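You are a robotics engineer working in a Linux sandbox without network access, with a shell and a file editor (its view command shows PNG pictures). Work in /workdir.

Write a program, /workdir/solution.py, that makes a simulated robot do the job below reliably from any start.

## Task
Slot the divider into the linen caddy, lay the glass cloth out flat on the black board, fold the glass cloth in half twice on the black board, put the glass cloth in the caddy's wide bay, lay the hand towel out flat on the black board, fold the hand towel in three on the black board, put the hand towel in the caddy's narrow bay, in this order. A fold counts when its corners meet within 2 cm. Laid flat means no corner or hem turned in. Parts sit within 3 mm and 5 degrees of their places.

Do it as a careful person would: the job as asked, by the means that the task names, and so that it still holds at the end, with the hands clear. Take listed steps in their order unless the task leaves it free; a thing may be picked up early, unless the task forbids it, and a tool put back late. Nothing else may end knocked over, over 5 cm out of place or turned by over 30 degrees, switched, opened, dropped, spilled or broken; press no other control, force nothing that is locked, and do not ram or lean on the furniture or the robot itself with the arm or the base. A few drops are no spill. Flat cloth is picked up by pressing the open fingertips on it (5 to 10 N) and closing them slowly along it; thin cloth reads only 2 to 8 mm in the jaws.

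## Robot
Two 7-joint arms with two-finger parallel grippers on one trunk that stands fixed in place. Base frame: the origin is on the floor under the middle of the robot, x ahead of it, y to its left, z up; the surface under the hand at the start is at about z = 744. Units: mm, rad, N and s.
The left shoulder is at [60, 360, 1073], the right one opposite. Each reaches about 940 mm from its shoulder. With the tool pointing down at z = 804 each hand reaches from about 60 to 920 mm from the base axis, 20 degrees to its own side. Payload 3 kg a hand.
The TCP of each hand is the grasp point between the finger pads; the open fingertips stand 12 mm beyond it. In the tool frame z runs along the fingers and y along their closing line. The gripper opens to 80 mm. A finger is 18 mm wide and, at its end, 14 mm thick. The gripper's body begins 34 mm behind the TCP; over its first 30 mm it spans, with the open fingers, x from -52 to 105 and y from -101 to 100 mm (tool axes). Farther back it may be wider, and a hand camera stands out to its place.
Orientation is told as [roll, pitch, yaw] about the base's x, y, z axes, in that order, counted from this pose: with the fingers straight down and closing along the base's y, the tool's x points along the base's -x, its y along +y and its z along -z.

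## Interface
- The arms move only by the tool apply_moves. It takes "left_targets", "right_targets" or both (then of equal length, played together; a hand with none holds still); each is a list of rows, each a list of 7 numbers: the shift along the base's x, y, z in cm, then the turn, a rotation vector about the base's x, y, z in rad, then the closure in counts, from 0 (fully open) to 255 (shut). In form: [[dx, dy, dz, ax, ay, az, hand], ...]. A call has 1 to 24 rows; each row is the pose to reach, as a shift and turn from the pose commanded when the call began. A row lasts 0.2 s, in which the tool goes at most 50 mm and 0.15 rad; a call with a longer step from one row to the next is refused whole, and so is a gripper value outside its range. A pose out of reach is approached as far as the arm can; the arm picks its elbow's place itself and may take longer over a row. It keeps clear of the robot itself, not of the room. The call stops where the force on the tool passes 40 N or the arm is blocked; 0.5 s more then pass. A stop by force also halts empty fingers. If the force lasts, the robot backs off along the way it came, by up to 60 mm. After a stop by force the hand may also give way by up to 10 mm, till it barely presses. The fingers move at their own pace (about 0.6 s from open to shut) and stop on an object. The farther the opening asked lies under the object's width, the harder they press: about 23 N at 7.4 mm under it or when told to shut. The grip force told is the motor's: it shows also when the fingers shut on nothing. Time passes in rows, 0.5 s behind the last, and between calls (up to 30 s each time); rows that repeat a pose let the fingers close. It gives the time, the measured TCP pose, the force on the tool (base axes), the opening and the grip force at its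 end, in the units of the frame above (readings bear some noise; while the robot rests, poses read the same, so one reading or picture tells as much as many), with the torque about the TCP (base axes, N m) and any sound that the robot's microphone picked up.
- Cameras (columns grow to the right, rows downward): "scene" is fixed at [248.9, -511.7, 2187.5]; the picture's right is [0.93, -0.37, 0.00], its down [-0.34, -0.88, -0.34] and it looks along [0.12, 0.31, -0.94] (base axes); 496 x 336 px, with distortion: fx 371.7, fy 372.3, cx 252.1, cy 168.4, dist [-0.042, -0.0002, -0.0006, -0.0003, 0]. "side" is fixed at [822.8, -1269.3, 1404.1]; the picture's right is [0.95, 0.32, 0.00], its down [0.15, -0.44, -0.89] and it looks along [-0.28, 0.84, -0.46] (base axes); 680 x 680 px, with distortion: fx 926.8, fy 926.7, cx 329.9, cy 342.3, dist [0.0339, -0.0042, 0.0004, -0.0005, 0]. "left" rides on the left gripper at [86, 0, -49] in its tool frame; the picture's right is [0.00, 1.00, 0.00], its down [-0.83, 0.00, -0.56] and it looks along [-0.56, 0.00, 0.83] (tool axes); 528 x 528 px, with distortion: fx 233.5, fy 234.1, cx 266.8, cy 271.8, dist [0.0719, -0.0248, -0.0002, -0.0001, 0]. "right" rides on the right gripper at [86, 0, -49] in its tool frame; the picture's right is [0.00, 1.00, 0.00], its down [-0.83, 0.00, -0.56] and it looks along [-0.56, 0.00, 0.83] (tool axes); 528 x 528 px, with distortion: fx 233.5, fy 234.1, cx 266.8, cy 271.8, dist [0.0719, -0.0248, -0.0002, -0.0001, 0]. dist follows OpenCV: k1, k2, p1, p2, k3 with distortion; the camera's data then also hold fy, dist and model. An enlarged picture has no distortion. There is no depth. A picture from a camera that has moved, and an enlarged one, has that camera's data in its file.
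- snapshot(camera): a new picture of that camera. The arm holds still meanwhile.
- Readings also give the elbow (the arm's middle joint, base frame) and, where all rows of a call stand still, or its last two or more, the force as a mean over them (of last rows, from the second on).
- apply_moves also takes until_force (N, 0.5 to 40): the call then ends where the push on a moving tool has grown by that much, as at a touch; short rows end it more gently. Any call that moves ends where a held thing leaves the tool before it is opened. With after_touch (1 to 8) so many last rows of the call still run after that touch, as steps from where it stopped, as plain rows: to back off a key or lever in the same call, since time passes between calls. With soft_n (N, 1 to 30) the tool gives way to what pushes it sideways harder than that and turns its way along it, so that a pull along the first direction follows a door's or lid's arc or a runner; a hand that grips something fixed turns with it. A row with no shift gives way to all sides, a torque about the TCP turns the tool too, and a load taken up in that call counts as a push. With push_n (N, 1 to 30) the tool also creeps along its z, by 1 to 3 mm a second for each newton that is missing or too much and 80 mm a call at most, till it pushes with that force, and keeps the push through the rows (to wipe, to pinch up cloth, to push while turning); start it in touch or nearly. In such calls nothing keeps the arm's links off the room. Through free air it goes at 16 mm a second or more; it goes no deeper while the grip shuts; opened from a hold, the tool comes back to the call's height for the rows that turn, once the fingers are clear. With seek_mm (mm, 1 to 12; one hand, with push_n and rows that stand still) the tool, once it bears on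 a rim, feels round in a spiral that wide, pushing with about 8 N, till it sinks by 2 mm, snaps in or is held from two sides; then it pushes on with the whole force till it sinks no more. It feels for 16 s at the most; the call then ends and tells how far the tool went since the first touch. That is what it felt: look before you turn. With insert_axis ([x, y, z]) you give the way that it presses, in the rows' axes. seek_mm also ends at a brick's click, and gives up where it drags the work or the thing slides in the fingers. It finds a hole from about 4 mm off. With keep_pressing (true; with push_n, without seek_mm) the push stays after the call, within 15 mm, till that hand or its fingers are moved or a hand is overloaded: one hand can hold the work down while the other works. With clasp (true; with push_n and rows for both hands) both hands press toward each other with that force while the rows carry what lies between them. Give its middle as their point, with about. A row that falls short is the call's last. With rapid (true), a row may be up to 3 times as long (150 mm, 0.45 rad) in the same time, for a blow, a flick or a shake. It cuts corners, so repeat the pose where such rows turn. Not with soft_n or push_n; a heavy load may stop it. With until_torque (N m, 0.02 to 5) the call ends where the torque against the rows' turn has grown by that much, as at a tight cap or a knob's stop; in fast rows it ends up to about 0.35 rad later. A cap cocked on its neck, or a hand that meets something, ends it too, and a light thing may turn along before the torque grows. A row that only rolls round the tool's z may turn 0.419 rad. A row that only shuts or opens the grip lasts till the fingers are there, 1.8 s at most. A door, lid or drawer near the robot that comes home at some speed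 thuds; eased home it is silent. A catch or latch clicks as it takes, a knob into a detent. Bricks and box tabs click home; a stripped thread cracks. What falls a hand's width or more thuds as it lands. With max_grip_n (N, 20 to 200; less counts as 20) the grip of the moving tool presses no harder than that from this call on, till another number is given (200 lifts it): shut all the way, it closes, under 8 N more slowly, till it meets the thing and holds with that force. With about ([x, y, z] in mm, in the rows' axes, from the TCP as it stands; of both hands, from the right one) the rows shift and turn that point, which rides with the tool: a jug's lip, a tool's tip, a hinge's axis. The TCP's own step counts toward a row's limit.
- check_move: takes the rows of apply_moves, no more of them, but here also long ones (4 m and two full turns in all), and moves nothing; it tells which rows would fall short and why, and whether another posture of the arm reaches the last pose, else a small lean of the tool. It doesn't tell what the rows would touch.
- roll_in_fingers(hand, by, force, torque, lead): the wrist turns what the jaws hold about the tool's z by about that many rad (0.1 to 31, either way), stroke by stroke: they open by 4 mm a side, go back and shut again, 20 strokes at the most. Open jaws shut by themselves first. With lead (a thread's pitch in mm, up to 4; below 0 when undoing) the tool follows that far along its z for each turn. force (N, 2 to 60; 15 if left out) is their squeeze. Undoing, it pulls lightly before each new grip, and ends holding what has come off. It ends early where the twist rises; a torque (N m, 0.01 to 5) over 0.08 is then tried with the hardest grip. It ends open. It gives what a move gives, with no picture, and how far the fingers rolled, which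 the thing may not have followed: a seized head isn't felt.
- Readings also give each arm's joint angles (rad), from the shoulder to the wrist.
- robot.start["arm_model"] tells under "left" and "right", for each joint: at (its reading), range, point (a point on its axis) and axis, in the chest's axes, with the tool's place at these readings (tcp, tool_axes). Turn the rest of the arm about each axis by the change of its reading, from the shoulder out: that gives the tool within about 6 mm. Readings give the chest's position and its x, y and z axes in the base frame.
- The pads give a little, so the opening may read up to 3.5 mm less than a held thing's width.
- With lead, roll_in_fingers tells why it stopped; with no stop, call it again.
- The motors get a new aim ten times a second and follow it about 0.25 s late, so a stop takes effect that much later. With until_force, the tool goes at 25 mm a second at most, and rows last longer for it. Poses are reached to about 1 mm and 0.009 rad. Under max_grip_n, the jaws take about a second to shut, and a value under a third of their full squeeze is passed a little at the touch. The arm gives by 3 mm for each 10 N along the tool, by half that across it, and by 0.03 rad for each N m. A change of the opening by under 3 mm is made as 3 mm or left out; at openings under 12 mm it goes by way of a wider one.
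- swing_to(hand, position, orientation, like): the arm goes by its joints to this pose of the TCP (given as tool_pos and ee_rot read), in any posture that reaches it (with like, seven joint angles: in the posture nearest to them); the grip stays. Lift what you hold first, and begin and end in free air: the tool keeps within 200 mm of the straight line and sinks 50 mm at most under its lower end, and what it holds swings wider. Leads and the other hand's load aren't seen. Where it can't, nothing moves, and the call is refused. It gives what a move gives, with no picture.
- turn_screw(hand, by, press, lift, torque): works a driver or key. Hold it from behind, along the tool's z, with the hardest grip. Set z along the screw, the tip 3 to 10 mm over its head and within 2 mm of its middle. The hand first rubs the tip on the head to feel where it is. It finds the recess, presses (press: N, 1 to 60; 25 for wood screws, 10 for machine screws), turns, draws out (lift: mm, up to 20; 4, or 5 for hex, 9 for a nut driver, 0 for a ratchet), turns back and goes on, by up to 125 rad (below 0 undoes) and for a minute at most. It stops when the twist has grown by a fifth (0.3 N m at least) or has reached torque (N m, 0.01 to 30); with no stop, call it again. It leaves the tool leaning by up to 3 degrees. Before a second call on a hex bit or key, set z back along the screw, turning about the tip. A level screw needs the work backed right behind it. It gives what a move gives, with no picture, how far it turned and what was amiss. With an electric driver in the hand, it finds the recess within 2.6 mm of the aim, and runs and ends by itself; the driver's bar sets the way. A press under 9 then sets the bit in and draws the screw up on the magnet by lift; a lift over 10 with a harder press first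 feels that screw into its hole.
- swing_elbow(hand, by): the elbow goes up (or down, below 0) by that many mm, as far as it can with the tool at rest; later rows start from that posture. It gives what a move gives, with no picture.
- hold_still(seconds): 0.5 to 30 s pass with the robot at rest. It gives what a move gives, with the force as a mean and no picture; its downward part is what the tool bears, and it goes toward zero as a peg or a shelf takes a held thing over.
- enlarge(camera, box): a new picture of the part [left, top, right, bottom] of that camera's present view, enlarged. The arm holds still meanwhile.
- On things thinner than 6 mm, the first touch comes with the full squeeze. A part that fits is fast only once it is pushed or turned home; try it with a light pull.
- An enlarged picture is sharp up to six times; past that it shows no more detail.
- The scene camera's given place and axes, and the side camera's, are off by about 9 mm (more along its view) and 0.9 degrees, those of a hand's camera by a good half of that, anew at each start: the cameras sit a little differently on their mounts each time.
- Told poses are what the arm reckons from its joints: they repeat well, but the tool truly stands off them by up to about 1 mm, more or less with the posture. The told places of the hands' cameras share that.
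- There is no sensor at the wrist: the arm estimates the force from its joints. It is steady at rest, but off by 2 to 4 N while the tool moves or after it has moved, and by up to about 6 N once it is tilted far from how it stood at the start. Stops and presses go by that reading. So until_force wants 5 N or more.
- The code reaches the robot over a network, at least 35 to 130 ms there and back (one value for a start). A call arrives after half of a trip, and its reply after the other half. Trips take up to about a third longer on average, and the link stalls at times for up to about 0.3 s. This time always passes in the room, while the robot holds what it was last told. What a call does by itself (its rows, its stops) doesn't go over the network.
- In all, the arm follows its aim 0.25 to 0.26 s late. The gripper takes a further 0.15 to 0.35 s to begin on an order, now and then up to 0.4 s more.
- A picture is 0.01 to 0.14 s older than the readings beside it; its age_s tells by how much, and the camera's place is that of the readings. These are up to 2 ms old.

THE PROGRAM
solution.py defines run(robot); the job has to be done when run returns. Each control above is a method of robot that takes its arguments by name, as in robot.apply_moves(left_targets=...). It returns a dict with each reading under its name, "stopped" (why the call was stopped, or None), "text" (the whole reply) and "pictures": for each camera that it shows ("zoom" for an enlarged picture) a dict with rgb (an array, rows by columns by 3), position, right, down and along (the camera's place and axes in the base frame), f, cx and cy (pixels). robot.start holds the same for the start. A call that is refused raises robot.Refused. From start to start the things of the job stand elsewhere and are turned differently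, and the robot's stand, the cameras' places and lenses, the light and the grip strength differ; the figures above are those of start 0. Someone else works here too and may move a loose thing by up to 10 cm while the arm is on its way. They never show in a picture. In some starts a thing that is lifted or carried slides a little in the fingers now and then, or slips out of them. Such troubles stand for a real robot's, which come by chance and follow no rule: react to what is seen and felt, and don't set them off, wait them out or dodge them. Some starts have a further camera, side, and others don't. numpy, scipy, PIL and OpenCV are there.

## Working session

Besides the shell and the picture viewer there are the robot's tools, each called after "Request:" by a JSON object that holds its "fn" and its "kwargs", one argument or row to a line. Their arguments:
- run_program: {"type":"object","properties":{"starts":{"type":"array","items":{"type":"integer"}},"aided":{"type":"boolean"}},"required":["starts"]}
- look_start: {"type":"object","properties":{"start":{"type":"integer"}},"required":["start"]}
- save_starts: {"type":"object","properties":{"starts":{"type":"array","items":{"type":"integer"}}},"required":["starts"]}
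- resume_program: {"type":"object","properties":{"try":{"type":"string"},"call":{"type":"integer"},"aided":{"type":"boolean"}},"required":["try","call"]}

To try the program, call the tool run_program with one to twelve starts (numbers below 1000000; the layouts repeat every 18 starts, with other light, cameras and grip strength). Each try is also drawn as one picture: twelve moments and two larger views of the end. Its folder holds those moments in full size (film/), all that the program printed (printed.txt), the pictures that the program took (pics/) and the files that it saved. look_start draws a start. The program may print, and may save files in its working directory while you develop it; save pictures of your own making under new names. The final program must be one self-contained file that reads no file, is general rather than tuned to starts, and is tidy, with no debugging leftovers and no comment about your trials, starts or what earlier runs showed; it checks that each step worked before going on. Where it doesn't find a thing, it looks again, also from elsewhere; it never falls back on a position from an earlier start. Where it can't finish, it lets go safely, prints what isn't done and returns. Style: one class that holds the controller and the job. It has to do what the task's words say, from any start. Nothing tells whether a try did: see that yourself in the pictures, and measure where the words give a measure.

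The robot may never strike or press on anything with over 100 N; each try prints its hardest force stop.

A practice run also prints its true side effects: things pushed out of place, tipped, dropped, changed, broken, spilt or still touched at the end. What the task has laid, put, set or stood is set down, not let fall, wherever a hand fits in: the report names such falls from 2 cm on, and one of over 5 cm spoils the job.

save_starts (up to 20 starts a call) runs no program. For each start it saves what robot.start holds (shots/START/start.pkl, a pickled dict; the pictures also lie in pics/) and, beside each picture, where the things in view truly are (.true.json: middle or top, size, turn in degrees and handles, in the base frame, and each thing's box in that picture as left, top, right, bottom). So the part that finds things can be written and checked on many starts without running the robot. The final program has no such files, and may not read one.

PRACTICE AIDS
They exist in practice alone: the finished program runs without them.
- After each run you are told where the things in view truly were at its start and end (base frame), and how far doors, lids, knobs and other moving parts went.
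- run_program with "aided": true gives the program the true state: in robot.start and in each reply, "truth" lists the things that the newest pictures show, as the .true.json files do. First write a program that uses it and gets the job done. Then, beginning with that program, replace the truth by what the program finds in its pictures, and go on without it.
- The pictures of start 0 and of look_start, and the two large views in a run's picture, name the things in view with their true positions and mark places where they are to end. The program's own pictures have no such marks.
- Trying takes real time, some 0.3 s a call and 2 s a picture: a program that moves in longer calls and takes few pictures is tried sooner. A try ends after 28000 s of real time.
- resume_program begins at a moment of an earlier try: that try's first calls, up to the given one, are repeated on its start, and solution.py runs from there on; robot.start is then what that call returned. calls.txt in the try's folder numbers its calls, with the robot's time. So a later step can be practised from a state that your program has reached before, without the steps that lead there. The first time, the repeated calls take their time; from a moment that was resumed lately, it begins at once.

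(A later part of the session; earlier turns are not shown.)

```bash
cd /workdir && ls && wc -l src/*.py && cat mk.sh v.sh && cat exp/e20.py exp/e21.py exp/ctx27.txt exp/ctx19.txt
```

```text
__pycache__
a_tmp.py
calls.py
cs.py
ctx.py
e1.py
e2.py
exp
f2.py
fd.py
fs.py
hg.py
l.sh
lg.sh
lib.py
me.py
mk.sh
mont.py
nf.py
nips.py
nt.py
nz.py
off.py
ov.py
pics
pk.py
pl.py
pv.py
runs
sd.py
shots
show.py
sm.py
solution.py
src
src_b29
src_b43
src_b47
src_b63
src_b82
src_v1
st.py
start0
sub.py
t1.py
t10.py
t11.py
t12.py
t13.py
t14.py
t15.py
t16.py
t17.py
t2.py
t3.py
t4.py
t5.py
t6.py
t7.py
t8.py
t9.py
ta.py
tx.py
v.sh
view
   165 src/a_head.py
   310 src/b1_view.py
   180 src/b2_cloth.py
   275 src/c_motion.py
   132 src/d_look.py
   166 src/d_z_divider.py
    71 src/dev.py
   168 src/e_pinch.py
   290 src/f_spread.py
   170 src/g_fold.py
   104 src/h_stow.py
    50 src/i_job.py
     4 src/z_run.py
  2085 total
#!/bin/bash
# mk.sh exp  -> dev build ; mk.sh -> final
cd /workdir
if [ -n "$1" ]; then cat src/[a-y]*_*.py src/dev.py exp/ctx.py exp/$1.py > solution.py; else cat src/[a-z]*_*.py > solution.py; fi
python3 -m py_compile solution.py; date
#!/bin/bash
sed -i "s/^VAR=.*/VAR=$2/" exp/$1.py; ./mk.sh $1
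VAR=10
class Exp(Dev):
    sidepics=();tries=1;rounds=1;leeway=80;fine=False
    def stow(s,c,p): s.measure(c,p.facing(p.yaw+np.pi/2),c.layers)
    def main(s):
        s.restore();c=(GLASS_CLOTH,HAND_TOWEL)[VAR//10];s.cur=c.name
        if VAR//10: s.heap=None
        s.put_away(c,[])
VAR=0
CAP[0]=4500
class Exp(Dev):
    sidepics=();tries=9;rounds=2;leeway=80
    def main(s):
        s.work()

CTX={'mount': {'left': [-1.0899488608972399, -1.406806289820506, -10.22159132897724, -0.0053249455178791365, -0.004249056506341671, 0.004880083293538185], 'right': [-3.4131003464680427, 0.17051996950179638, -8.179134870032724, -0.0012264587184856336, 0.015652767835466024, 0.004135526162980752]}, 'tint': {'left': [0.9284534454345703, 1.0336929559707642, 1.0465342998504639], 'right': [0.9464501738548279, 1.0297741889953613, 1.0284534692764282], 'scene': [0.9695452451705933, 1.0222548246383667, 1.0097349882125854]}, 'table': ([641.4916682446831, -378.63268889308296], -0.0013230213947336101, [682.1115112304688, 1370.7606201171875]), 'board': ([574.5100102235721, -322.8009351186922], -0.0013230213947336101, [520.2436380248369, 440.64858445235507]), 'caddy': ([478.0353021464816, -755.5963463275694], 7.65842349133949e-05, [306.0, 374.0]), 'slot': 23.0, 'heap': ([699.8571166992188, 71.72696685791016], 0.08558170528224052, [154.26632690429688, 232.1751251220703])}

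CTX={'mount': {'left': [-4.454154776575511, 1.113399934510272, -5.548193125912338, 0.0001893073617764824, -0.009430642025849492, 0.004651852948319278], 'right': [-1.7666394926674749, -1.5921309976419884, -3.702478217871513, 0.006355798281519385, 0.008313088342392147, 0.00966787645472343]}, 'tint': {'left': [0.9198932647705078, 1.0249015092849731, 1.0669924020767212], 'right': [0.9349568486213684, 1.0216766595840454, 1.0508079528808594], 'scene': [0.9772564768791199, 1.0047972202301025, 1.018847107887268]}, 'table': ([742.4754363914017, -87.616240889668], -0.0005011265112882428, [699.8215942382812, 1397.2689208984375]), 'board': ([673.8860511637298, -22.841322004799878], -0.0005011265112882428, [519.5260443119607, 440.33288023650965]), 'caddy': ([578.1527159468611, -455.724570018494], 0.0021678120666368617, [306.0, 374.0]), 'slot': 23.0, 'heap': ([584.0, 359.0], 0.0, [200.0, 230.0])}
```

```bash
cd /workdir && cat src/a_head.py src/c_motion.py src/e_pinch.py
```

```text
"""Fit a linen caddy's divider, then spread, fold and stow a glass cloth and a hand towel.

Lengths are in mm, angles in rad, places in the robot's base frame.
"""
from collections import namedtuple
from itertools import combinations, product

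import cv2
import numpy as np
from scipy import ndimage
from scipy.optimize import least_squares
from scipy.spatial.transform import Rotation

STEPS = ("slot the divider into the caddy", "lay the glass cloth out flat", "fold the glass cloth in half twice",
         "put the glass cloth in the wide bay", "lay the hand towel out flat", "fold the hand towel in three",
         "put the hand towel in the narrow bay")

HANDS = ("left", "right")
SIDE = {"left": 1.0, "right": -1.0}
OTHER = {"left": "right", "right": "left"}
TOOL_DOWN = np.diag([-1.0, 1.0, -1.0])
UP = np.array([0.0, 0.0, 1.0])
ROUND = np.array([[np.cos(k * np.pi / 8), np.sin(k * np.pi / 8)] for k in range(16)])

# The arm.
UPPER_ARM, FOREARM, WRIST_OFFSET, HAND_LENGTH = 326.6, 392.8, 88.0, 207.0
WRIST_FAR, WRIST_NEAR, WRIST_OUT = 709.0, 205.0, 145.0
YAW_RANGE = (-3.45, 1.9)                # of the left tool against its arm; mirrored on the right
FINGERTIP = 12.0                        # beyond the TCP
FINGER = 14.0                           # thick
GIVE = 0.3                              # mm for each N along the tool
CAMERA_MOUNT = np.array([86.0, 0.0, -48.0])
FINGER_ROW, PALM_ROW = 0.22, 0.68       # a hand's own parts show below these slopes in its picture
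HAND_SPHERES = np.array([[0, 0, -250, 50], [0, 0, -200, 50], [0, 0, -150, 48], [0, 0, -110, 50], [0, 0, -65, 36],
                         [42, -42, -130, 32], [-38, 0, -95, 24], [0, 40, -65, 36], [0, -40, -65, 36],
                         [0, 76, -65, 34], [0, -76, -65, 34], [88, 0, -55, 28], [0, 18, -5, 18], [0, -18, -5, 18]], float)
UNDERSIDE = np.array([[x, y, -34.0] for x in (-52, -10, 34) for y in np.linspace(-101, 101, 15)]
                     + [[x, y, -34.0] for x in (66, 86, 105) for y in (-22, 0, 22)])    # of gripper and camera

# The workplace.
BOARD_Z, TABLE_Z = 744.0, 740.0
RIM_Z, CADDY_FLOOR_Z, CADDY_WALL = 795.0, 746.0, 8.0
CADDY_SIZE = np.array([306.0, 374.0])
SLOT_OFFSET = 23.0                      # from the caddy's middle
DIVIDER_SIZE, DIVIDER_HEIGHT = np.array([288.0, 12.0]), 52.0

# Handling.
TRAVEL_Z = 890.0
BETWEEN_HANDS = np.array([520.0, 0.0])   # where both hands work best together
ARM_GAP = 22.0                          # kept between the arms
HEM_INSET = 12.0                        # a corner is pinched so far along its hem
CREASE_INSET = 33.0                     # and so far if it lies on a crease, which a pinch would kink
HEM_SLACK = 1.5                         # each hand gives so much, as a taut hem snaps aside when let go
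HEM_LIP = 29.0                          # the strip along a pinched hem that stands upright in the fingers
HEM_FOOT = 15.0                         # how far that strip stands out under the fingertips
HEM_THROW = 31.0                        # how far ahead of the fingers it comes to lie when it is stroked over
DOUBLE_BITE = 38.0                      # so much is taken of two hems at once
SKIM = 0.45                             # the finger beside a hem passes so high over the board
RIDGE = 60.0                            # so much of a folded cloth's end is pinched up to carry it
PINCH_DRAW = 8.0                        # closing draws the cloth so far toward the pinch
PINCH_PUSH = 7.5                        # N
HANDS_APART = 135.0                     # along a divider that one hand passes to the other
DIVIDER_BITE = 13.0                     # the TCP under the divider's top

# A cloth: its sides, how thick one layer is, how much of a hem the fingers take, and its layers once folded.
Cloth = namedtuple("Cloth", "name long short layer bite layers")
GLASS_CLOTH = Cloth("glass cloth", 427.0, 309.0, 2.0, 26.0, 4)
HAND_TOWEL = Cloth("hand towel", 354.0, 244.0, 3.7, 27.0, 3)

# A tool pose: TCP, turn about the vertical, opening, and lean (a rotation vector; None: as reach needs).
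Pose = namedtuple("Pose", "at yaw opening lean", defaults=(None, None, None))

# A tip of a cloth's outline: its place, the ways along its two edges, the angle between these, how much
# it looks like a corner that lies open, how much is missing of such a corner, and how often it has been tried.
Tip = namedtuple("Tip", "at edges angle square blunt misses", defaults=(0.0, 0.0))

# A planned hang: how awkward it is, the tips, their nips and poses, the stages up and down, the place with its
# first side toward the held hem, and whether the cloth is turned over.
Hang = namedtuple("Hang", "cost tips nips poses up down place flips")

# A planned fold: how awkward it is, the corners that move, their nips and poses, the stages that lift them,
# the arch that follows, the corners that stay, and the footprint and the layers that result.
Fold = namedtuple("Fold", "cost near nips poses up arch far after layers")

# The way of two hands over a fold: where the fingertips end, the direction, the height, the yaws, and by
# how much the hands lean on the way so as to see ahead.
Arch = namedtuple("Arch", "goals way rise yaws peek")

# A planned carry of a folded cloth: how awkward it is, the packet with its first side toward the end that is
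# held, the nip and its pose, the stages that lift it, and the direction and yaw with which it is laid down.
Carry = namedtuple("Carry", "cost packet nips poses up way yaw")


class Trouble(Exception):
    """A step did not work."""


def unit(v):
    v = np.asarray(v, float)
    return v / max(np.linalg.norm(v), 1e-9)


def heading(angle):
    return np.array([np.cos(angle), np.sin(angle)])


def angle_of(v):
    return float(np.arctan2(v[1], v[0]))


def normal_of(v):
    return np.array([-v[1], v[0]])


def wrap(angle, period=2 * np.pi):
    return (angle + period / 2) % period - period / 2


def count_near(places, xy):
    return sum(np.linalg.norm(place - xy) < 60 for place in places)


def loft(cloth, layers):
    """How high so many layers of a cloth lie when nothing presses them."""
    return (1.8 * layers - 0.6) * cloth.layer


def at_height(xy, z):
    return np.array([xy[0], xy[1], z], float)


def turn(vector):
    return cv2.Rodrigues(np.asarray(vector, float))[0]


def turn_between(first, second):
    return Rotation.from_matrix(second @ first.T).as_rotvec()


def tool_axes(yaw, lean):
    return turn(lean) @ turn(yaw * UP) @ TOOL_DOWN


def lean_toward(way):
    """The lean that points the fingers toward a level direction, by as many rad as that is long."""
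    return at_height(-normal_of(way), 0.0)


def fingertips(pose):
    return pose.at + FINGERTIP * tool_axes(pose.yaw, pose.lean)[:, 2]


class Nip(namedtuple("Nip", "at closing opening dip cost astride", defaults=(0.0, 0.0, False))):
    """A way to pinch cloth: where, along what line and from what opening the fingers close, by what angle the
    finger behind dips under the one ahead, how much less it is liked than the best way, and whether both
    fingers stand beside the cloth."""

    @staticmethod
    def at_edge(at, inward, bite, thickness, gap=9.0):
        """One finger on the cloth and one beside it, which turns the edge up between them."""
        return Nip(at + (bite - gap) / 2 * inward, inward, bite + gap, (thickness + 1) / (bite + gap + FINGER))

    def fingers(self):
        return self.at + np.outer((1, -1), self.closing) * (self.opening + FINGER) / 2


class LinenJob:
    """The controller and the job."""

    def __init__(self, robot):
        self.robot = robot
        self.state = robot.start
        chest = np.array(robot.start["chest position"])
        self.shoulder = {h: chest + robot.start["arm_model"][h]["point"][0] for h in HANDS}
        self.opening = {h: 80.0 for h in HANDS}
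        self.sunk = {h: 0.0 for h in HANDS}
        self.mount = {h: np.zeros(6) for h in HANDS}
        self.tint = {}
        self.held = []
        self.arm_room = ARM_GAP
        self.table = self.board = self.caddy = self.slot = self.heap = None

    # ------------------------------------------------------------------ arm geometry

    def tcp(self, hand):
        return np.array(self.state[hand + "_tool_pos"], float)

    def axes(self, hand):
        return Rotation.from_euler("xyz", self.state[hand + "_ee_rot"]).as_matrix() @ TOOL_DOWN

    def width(self, hand):
        return float(self.state[hand + "_width"])

    def force(self, hand):
        return np.array(self.state[hand + "_force"], float)

    def push(self, hand):
        return -self.force(hand) @ self.axes(hand)[:, 2]

    def bearing(self, hand, at):
        return angle_of(np.asarray(at)[:2] - self.shoulder[hand][:2])

    def pose(self, hand):
        """The present pose, with the yaw counted within the wrist's range."""
        at, axes = self.tcp(hand), self.axes(hand)
        cross = np.cross(-UP, axes[:, 2])
        lean = unit(cross) * np.arctan2(np.linalg.norm(cross), -axes[2, 2])
        yaw = angle_of((turn(-lean) @ axes @ TOOL_DOWN)[:, 0])
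        middle = self.bearing(hand, at) + SIDE[hand] * np.mean(YAW_RANGE)
        return Pose(at, middle + wrap(yaw - middle), self.opening[hand], lean)

    def yaws(self, hand, at, yaw, period=np.pi):
        """Those of the equivalent yaws that the wrist can take at a place."""
        bearing = self.bearing(hand, at)
        options = bearing + wrap(yaw - bearing, period) + period * np.arange(-2, 3)
        return [y for y in options if YAW_RANGE[0] <= SIDE[hand] * (y - bearing) <= YAW_RANGE[1]]

    def needed_lean(self, hand, at):
        """The least outward lean of the fingers with which a place is reached; None if there is none."""
        offset = np.asarray(at) - self.shoulder[hand]
        tilt = np.linspace(-0.7, 1.3, 401)
        out = np.hypot(*offset[:2]) - HAND_LENGTH * np.sin(tilt) - WRIST_OFFSET * np.cos(tilt)
        up = offset[2] + HAND_LENGTH * np.cos(tilt) - WRIST_OFFSET * np.sin(tilt)
        span = np.hypot(out, up)
        fits = tilt[(span <= WRIST_FAR) & (span >= WRIST_NEAR) & (out >= WRIST_OUT)]
        return float(fits[np.argmin(np.abs(fits))]) if len(fits) else None

    def lean_for(self, hand, at):
        tilt = self.needed_lean(hand, at)
        if tilt is None:
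            raise Trouble("a place is out of the %s hand's reach" % hand)
        return lean_toward(heading(self.bearing(hand, at)) * tilt)

    def wrist(self, hand, at, along):
        """Where the wrist is, from the shoulder, with the TCP at a place and the fingers along a direction."""
        offset = at - HAND_LENGTH * along - self.shoulder[hand]
        return offset - WRIST_OFFSET * unit(offset - (offset @ along) * along)

    def reaches(self, hand, pose):
        wrist = self.wrist(hand, pose.at, tool_axes(pose.yaw, pose.lean)[:, 2])
        twist = SIDE[hand] * (pose.yaw - self.bearing(hand, pose.at))
        return (WRIST_NEAR <= np.linalg.norm(wrist) <= WRIST_FAR and np.hypot(*wrist[:2]) >= WRIST_OUT
                and YAW_RANGE[0] <= twist <= YAW_RANGE[1])

    def clears(self, pose):
        """Whether gripper and camera keep off the table and the caddy in a pose."""
        under = pose.at + UNDERSIDE @ tool_axes(pose.yaw, pose.lean).T
        return bool(np.all(under[:, 2] > np.where(self.caddy.outside(under) < 6, RIM_Z + 1.5, BOARD_Z + 9)))

    def fitted(self, hand, point, yaw, lean, axis):
        """The pose with the fingertips at a point that leans about an axis no further than it must; or None."""
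        for tilt in np.outer(np.arange(33) * 0.04, (1, -1)).ravel()[1:]:
            leaning = lean + tilt * axis
            pose = Pose(point - FINGERTIP * tool_axes(yaw, leaning)[:, 2], yaw, None, leaning)
            if self.reaches(hand, pose) and self.clears(pose):
                return pose
        return None

    def stance(self, points, yaws, dips=None, lean=0.0):
        """Poses that bring the fingertips of one hand or both to points; None if there are none.

        Hands that come close lean apart. With dips, a hand leans by these along its closing line and by no more.
        """
        best = None
        for splay in np.arange(5) * 0.08:
            poses = {}
            for hand, point in points.items():
                wish = lean + lean_toward(splay * unit(points.get(OTHER[hand], point) - point))
                axis = lean_toward(heading(yaws[hand] if dips else self.bearing(hand, point)))
                poses[hand] = self.fitted(hand, point, yaws[hand], (wish @ axis) * axis + dips[hand] if dips else wish, axis)
                if poses[hand] is None:
                    return best
            spare = np.inf if len(poses) == 1 else self.arm_gap(poses) - self.arm_room
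            if spare > max(30 - 100 * splay, 0):
                return poses
            best = best or (poses if spare > 0 else None)
        return best

    def arm_spheres(self, hand, pose):
        """Spheres (x, y, z, radius) that cover forearm, wrist, gripper and camera in a pose."""
        lean = self.lean_for(hand, pose.at) if pose.lean is None else pose.lean
        axes, shoulder = tool_axes(pose.yaw, lean), self.shoulder[hand]
        wrist = self.wrist(hand, pose.at, axes[:, 2])
        span, ahead = np.linalg.norm(wrist), unit(wrist)
        foot = (UPPER_ARM ** 2 - FOREARM ** 2 + span ** 2) / (2 * span)
        elbow = foot * ahead + np.sqrt(max(UPPER_ARM ** 2 - foot ** 2, 0)) * unit(UP - ahead[2] * ahead)
        plate = at_height(unit(normal_of(ahead)), 0.0)
        links = [[*(shoulder + wrist + t * (elbow - wrist) + aside * plate), radius]
                 for t, aside, radius in ((0, 0, 58), (0, 80, 50), (0.17, 75, 48), (0.35, 55, 48), (0.45, 0, 60),
                                          (0.63, 0, 65), (0.8, 0, 80), (1, 0, 100))]
        return np.vstack([links, np.c_[pose.at + HAND_SPHERES[:, :3] @ axes.T, HAND_SPHERES[:, 3]]])

    def arm_gap(self, poses):
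        """The clearance between the two arms in these poses."""
        a, b = (self.arm_spheres(hand, poses[hand]) for hand in HANDS)
        return float((np.linalg.norm(a[:, None, :3] - b[None, :, :3], axis=2) - a[:, None, 3] - b[None, :, 3]).min())

    # ------------------------------------------------------------------ moving

    def apply(self, rows, **options):
        """Play rows of (TCP, tool axes, opening) for one hand or both."""
        for hand, poses in rows.items():
            axes = self.axes(hand)
            origin = self.tcp(hand) + self.sunk[hand] * axes[:, 2]
            options[hand + "_targets"] = [
                [*((at - origin) / 10).tolist(), *turn_between(axes, aim).tolist(), int(round(255 * (1 - gap / 80)))]
                for at, aim, gap in poses]
        self.state = self.robot.apply_moves(**options)
        for hand, poses in rows.items():
            self.opening[hand] = poses[-1][2]
            self.sunk[hand] = GIVE * max(self.push(hand), 0) * ("push_n" in options and not self.state["stopped"])
        return self.state["stopped"]
< truncated lines 313-343 >
...turn_pace:
                    break
                count = max(count + 1, int(count * widest / turn_pace))
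            for hand, (part, now[hand]) in legs.items():
                rows[hand] += part[1:]
        if rapid:
            options["rapid"] = True
        return self.play(rows, **options)

    def play(self, rows, **options):
        """Play any number of rows; two hands whose arms meet lean apart and go on. Returns why it stopped, if it did."""
        splays = 3 * (len(rows) > 1)
        while all(rows.values()):
            stopped = self.apply({hand: rows[hand][:24] for hand in rows}, **options)
            misses = np.max([[np.linalg.norm(self.tcp(hand) - at) for at, _, _ in rows[hand][:24]] for hand in rows], axis=0)
            reached = 24 if misses[-1] < 12 else np.argmin(misses)
            rows = {hand: rows[hand][reached:] for hand in rows}
            if splays and (stopped or reached < 24) and "other arm" in self.state["text"]:
                splays -= 1
                self.log("SPLAY", reached)
                for hand in rows:
                    tilt = turn(lean_toward(0.1 * unit((self.tcp(OTHER[hand]) - self.tcp(hand))[:2])))
                    here = self.tcp(hand), self.axes(hand), self.opening[hand]
                    rows[hand] = [(at, tilt @ axes, gap) for at, axes, gap in [here] + rows[hand]]
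            elif stopped or not reached:
                return stopped or "fell short"
        return None

    def go(self, stages, pace=44.0):
        """A move that has to arrive."""
        stopped = self.move(stages, pace)
        if stopped:
            raise Trouble("a move ended early: %s" % stopped)

    def in_place(self, hand, openings, lean=np.zeros(3)):
        """Rows in which a hand stays where it is, but for leaning further and working its fingers."""
        return [(self.tcp(hand) + self.sunk[hand] * self.axes(hand)[:, 2], turn(lean) @ self.axes(hand), gap) for gap in openings]

    def grip(self, hands, openings, **options):
        return self.apply({hand: self.in_place(hand, openings) for hand in hands}, **options)

    def rest_pose(self, hand):
        at = at_height(self.shoulder[hand][:2] + 400 * heading(0.75 * SIDE[hand]), 1080)
        return Pose(at, 0.0, 80.0, np.zeros(3))

    def camera_pose(self, hand, eye, yaw, tilt):
        """The pose that puts a hand's camera at a place, the fingers tilted back under it by an angle."""
        lean = lean_toward(-heading(yaw) * tilt)
        return Pose(eye - tool_axes(yaw, lean) @ CAMERA_MOUNT, yaw, 80.0, lean)

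    def route_gap(self, stages):
        """The least clearance between the arms on the way through pairs of poses."""
        return min(self.arm_gap({h: Pose(*(p + t * (q - p) for p, q in zip(a[h], b[h]))) for h in HANDS})
                   for a, b in zip(stages, stages[1:]) for t in np.linspace(0, 1, 10))

    def travel(self, goals):
        """Take empty hands to poses by way of free air; a hand without one is parked. Returns why it stopped, if it did."""
        def shifted(poses, apart):
            across = at_height(unit((poses["left"].at - poses["right"].at)[:2]), 0.0)
            moved = {}
            for hand, pose in poses.items():
                pose = pose._replace(at=at_height(pose.at, max(pose.at[2], TRAVEL_Z)))
                aside = pose._replace(at=pose.at + SIDE[hand] * apart * across)
                moved[hand] = aside if self.reaches(hand, aside) else pose
            return moved

        def parked(hand, pose):
            rest = self.rest_pose(hand)
            return rest._replace(yaw=self.bearing(hand, rest.at) + pose.yaw - self.bearing(hand, pose.at))

        goals = {hand: goals.get(hand) or self.rest_pose(hand) for hand in HANDS}
        now = {hand: self.pose(hand) for hand in HANDS}
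        first, last, out, back = shifted(now, 0), shifted(goals, 0), shifted(now, 90), shifted(goals, 90)
        detours = [[], [back], [out], [out, back]] + [[{**first, h: back[h]}, back] for h in HANDS]
        detours.append([out] + [{h: parked(h, poses[h]) for h in HANDS} for poses in (now, goals)] + [back])
        wanted = min(50, self.arm_gap(first) - 3, self.arm_gap(last) - 3)
        detour = next((d for d in detours if self.route_gap([first, *d, last]) > wanted), detours[-1])
        stages = [first] * int(min(p.at[2] for p in now.values()) < TRAVEL_Z - 30) + detour + [last]
        stages += [goals] * int(min(p.at[2] for p in goals.values()) < TRAVEL_Z)
        return self.move(stages, 100.0)

    def untwist(self):
        """Bring back up an elbow that has swung aside, as the clearance between the arms counts on that."""
        for hand in HANDS:
            pose, angles = self.pose(hand), self.state[hand + "_joint angles"]
            ahead = unit(self.wrist(hand, pose.at, self.axes(hand)[:, 2])[:2])
            elbow = self.state[hand + "_elbow"] - self.shoulder[hand]
            if abs(elbow[:2] @ normal_of(ahead)) > 110 or abs(angles[2]) > 1.0:
                base = -SIDE[hand] * angle_of(ahead)
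                like = [base, np.arctan2(elbow[:2] @ ahead, elbow[2]) - 0.255, 0.0, angles[3], 0.0, angles[5],
                        base + SIDE[hand] * pose.yaw]
                self.log("untwist", hand, elbow[:2] @ normal_of(ahead), angles)
                try:
                    self.state = self.robot.swing_to(hand=hand, position=pose.at.tolist(), like=[float(a) for a in like],
                                                     orientation=list(self.state[hand + "_ee_rot"]))
                except self.robot.Refused:
                    continue
                self.log("untwisted", self.state[hand + "_joint angles"])

    # ------------------------------------------------------------------ pinching cloth

    def surface(self, nip):
        """The height of what lies under the higher of the two fingers."""
        return self.level(nip.fingers(), 9.0)

    def nips(self, cloth, outline, tip, toward=(0.0, 0.0)):
        """The ways to pinch a tip of the cloth; toward is where the other hand will hold it."""
        inward = unit(tip.edges[0] + tip.edges[1])
        nips = []
        if tip.square > 0.4:
            for along, across in (tip.edges, tip.edges[::-1]):
                nip = Nip.at_edge(tip.at + (HEM_INSET + tip.blunt) * along, across, cloth.bite + 5 * tip.misses, cloth.layer)
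                nips.append(nip._replace(cost=0.7 * tip.misses))
        for skew in (0.0, 0.4, -0.4, 0.8, -0.8):
            closing = heading(angle_of(inward) + np.pi / 2 + skew)
            cost = 0.5 * abs(skew) + 2.0 * (tip.square > 0.4)
            for depth in (32.0, 24.0):
                low, high = outline.span(tip.at + depth * inward, closing)
                if high - low < 68:
                    at = tip.at + depth * inward + (low + high) / 2 * closing
                    nips.append(Nip(at, closing, min(high - low + 24, 80.0), 0.0, cost + 0.5 * tip.misses, True))
                    break
            if high - low > 50:
                nips.append(Nip(tip.at + 36 * inward, closing, 54.0, 0.0, cost + 0.3))
        for nip in nips:
            crowded = self.heap is not None and self.heap.outside(nip.fingers()).min() < 25
            stepped = self.board.outside(nip.fingers()).prod() < 0
            yield nip._replace(cost=nip.cost + 8.0 * crowded + 1.2 * stepped + 0.7 * (nip.closing @ toward) ** 2)

    def pinch_stances(self, nips, thickness):
        """Every set of poses in which the hands can make these nips, each with how awkward it is."""
        points = {h: at_height(nip.at, self.surface(nip) + thickness) for h, nip in nips.items()}
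        dips = {h: lean_toward(nip.dip * nip.closing) for h, nip in nips.items()}
        for yaws in product(*(self.yaws(h, nip.at, angle_of(nip.closing) - np.pi / 2) for h, nip in nips.items())):
            poses = self.stance(points, dict(zip(nips, yaws)), dips)
            if poses:
                yield sum(nips[h].cost + 2 * np.linalg.norm(poses[h].lean - dips[h]) for h in nips), poses

    def holds(self, hand):
        return self.opening[hand] == 0 and self.width(hand) > 0.45

    @staticmethod
    def over(nips, poses, height):
        """The poses with the open fingertips a height over their nips."""
        return {h: p._replace(at=p.at + (height + 9 * np.linalg.norm(p.lean)) * UP, opening=nips[h].opening)
                for h, p in poses.items()}

    def bear(self, hands, rows=3):
        """Let the fingertips sink till they press on something."""
        for _ in range(5):
            if min(map(self.push, hands)) > 4.5 and min(self.sunk[h] for h in hands) > 0:
                return
            self.apply({h: self.in_place(h, [self.opening[h]] * rows) for h in hands}, push_n=PINCH_PUSH)

    def press(self, nips, poses, slack):
        """Press the open fingertips down, from slack mm over the poses on.

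        False if the hands haven't got there; two hands then keep farther apart the next time.
        """
        if self.move([self.over(nips, poses, slack + 12), self.over(nips, poses, slack)], 30.0) == "fell short":
            self.arm_room += 12.0 * (len(poses) > 1)
            self.log("PRESS FELL SHORT", self.arm_room, self.state["text"][:200])
            self.move([self.shifted(poses, 100 * UP)])
            return False
        self.bear(poses, int(4 + slack / 3))
        return True

    def skimming_tilts(self, nips):
        """Feel how thick the hems are; returns by how much each hand must dip for its finger behind to skim the board."""
        def dip(hand):
            return self.axes(hand)[2, 1] * np.sign(self.axes(hand)[:2, 1] @ nips[hand].closing)

        def level(hand, ahead):
            return fingertips(self.pose(hand))[2] + ahead * dip(hand)

        floors = {h: level(h, -nip.opening / 2 - FINGER) for h, nip in nips.items() if nip.dip}
        if floors:
            self.apply({h: self.in_place(h, [nips[h].opening] * 3, lean_toward((0.2 * nips[h].dip - dip(h)) * nips[h].closing))
                        for h in floors}, push_n=PINCH_PUSH)
            self.bear(floors)
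        steps = {h: level(h, nips[h].opening / 2) - floor for h, floor in floors.items()}
        self.log("felt", {h: (round(floors[h] - self.surface(nips[h]), 1), round(steps[h], 1)) for h in steps})
        return {h: (step - SKIM) / (nips[h].opening + FINGER) - dip(h) for h, step in steps.items()}

    def pinch(self, nips, poses, slack, lift):
        """Press the open fingertips down, close them along the cloth and lift.

        Fingers that stand on the bare board are eased off it, as they would jam.
        Returns whether every hand holds; if not, all have let go again.
        """
        if not self.press(nips, poses, slack):
            return False
        tilts = self.skimming_tilts(nips)
        eased = {h: [(self.tcp(h) + 0.8 * UP, self.axes(h), gap) for gap in [nip.opening] * 2 + [0.0] * 2]
                 for h, nip in nips.items() if nip.astride}
        if eased:
            self.apply(eased)
        pressed = {h: self.in_place(h, [nip.opening] * 2 + [0.0] * 2, lean_toward(tilts.get(h, 0.0) * nip.closing))
                   for h, nip in nips.items() if not nip.astride}
        if pressed:
            self.apply(pressed, push_n=PINCH_PUSH)
        if max(map(self.width, poses)) > 20:
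            self.grip(poses, [0.0])
        self.log("pinched", [(h, nips[h].dip > 0, fingertips(self.pose(h))[2] - self.surface(nips[h]), self.width(h), self.state[h + "_finger_force"], self.force(h)[2]) for h in poses])
        stopped = self.move([self.shifted(poses, lift)])
        self.log("lifted", [self.width(h) for h in poses])
        if not stopped and all(map(self.holds, poses)):
            return True
        self.put_back(nips, poses)
        return False

    def put_back(self, nips, poses):
        """Lower whatever has been pinched up to where it lay, and let go."""
        if any(map(self.holds, poses)):
            self.move([{h: p._replace(at=p.at + at_height(-4 * nips[h].closing * (nips[h].dip > 0), 5)) for h, p in poses.items()}], 24.0)
        self.let_go(poses)

    def shifted(self, hands, shift):
        """The stage in which hands have moved on by a shift without turning."""
        return {h: self.pose(h)._replace(at=self.tcp(h) + shift) for h in hands}

    def let_go(self, hands, away=(0.0, 0.0), opening=60.0):
        """Open the fingers and draw them off the cloth; a leaning hand rises as they part."""
        rise = max(abs(self.axes(h)[2, 1]) for h in hands) * opening / 2
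        if rise > 3:
            self.grip(hands, [max(map(self.width, hands)) + 14])
            self.move([self.shifted(hands, at_height(0.5 * np.asarray(away), rise))])
        self.grip(hands, [opening])
        self.move([self.shifted(hands, at_height(away, height)) for height in (28, 110)])

    def lay_hem(self, way, tilted, opening, stroked):
        """Let go of a hem that stands upright on its foot under both hands, and stroke it over forward.

        The fingers open when they are so far ahead and down as tilted says, and go on to stroked.
        """
        def stage(ahead, down):
            return self.stance({h: fingertips(pose) + at_height(ahead * way, -down) for h, pose in start.items()},
                               {h: pose.yaw for h, pose in start.items()}) or self.shifted(HANDS, 0.0)

        start = {h: self.pose(h) for h in HANDS}
        self.move([stage(*tilted)], 12.0)
        self.dbg("tilted")
        self.grip(HANDS, [opening])
        self.dbg("opened")
        self.move([stage(*stroked)], 12.0)
        self.dbg("stroked")
        self.move([self.shifted(HANDS, height * UP) for height in (28, 110)])

    def slide(self, start, goal, thickness):
        """Press on a thing, the fingers along its second side, and slide it from one footprint to another."""
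        swing, options = wrap(goal.yaw - start.yaw), []
        for hand in HANDS:
            nips = {hand: Nip(start.middle, start.axes[1], 70.0)}
            for cost, poses in self.pinch_stances(nips, thickness):
                end = self.stance({hand: at_height(goal.middle, fingertips(poses[hand])[2])},
                                  {hand: poses[hand].yaw + swing}, {hand: np.zeros(3)})
                if end:
                    options.append((cost + 2 * np.linalg.norm(end[hand].lean) + 0.05 * abs(end[hand].yaw), hand, nips, poses, end))
        if not options:
            raise Trouble("what has to be slid lies out of reach")
        _, hand, nips, poses, end = min(options, key=lambda option: option[0])
        if not self.travel(self.over(nips, poses, 70)) and self.press(nips, poses, 7.0):
            sunk = (poses[hand].at - self.tcp(hand))[2] + self.sunk[hand]
            self.move([{hand: end[hand]._replace(at=end[hand].at - sunk * UP)}], 20.0, push_n=PINCH_PUSH - 1)
            self.log("slid", fingertips(self.pose(hand)), self.force(hand))
            self.move([self.shifted([hand], 100 * UP)])
```

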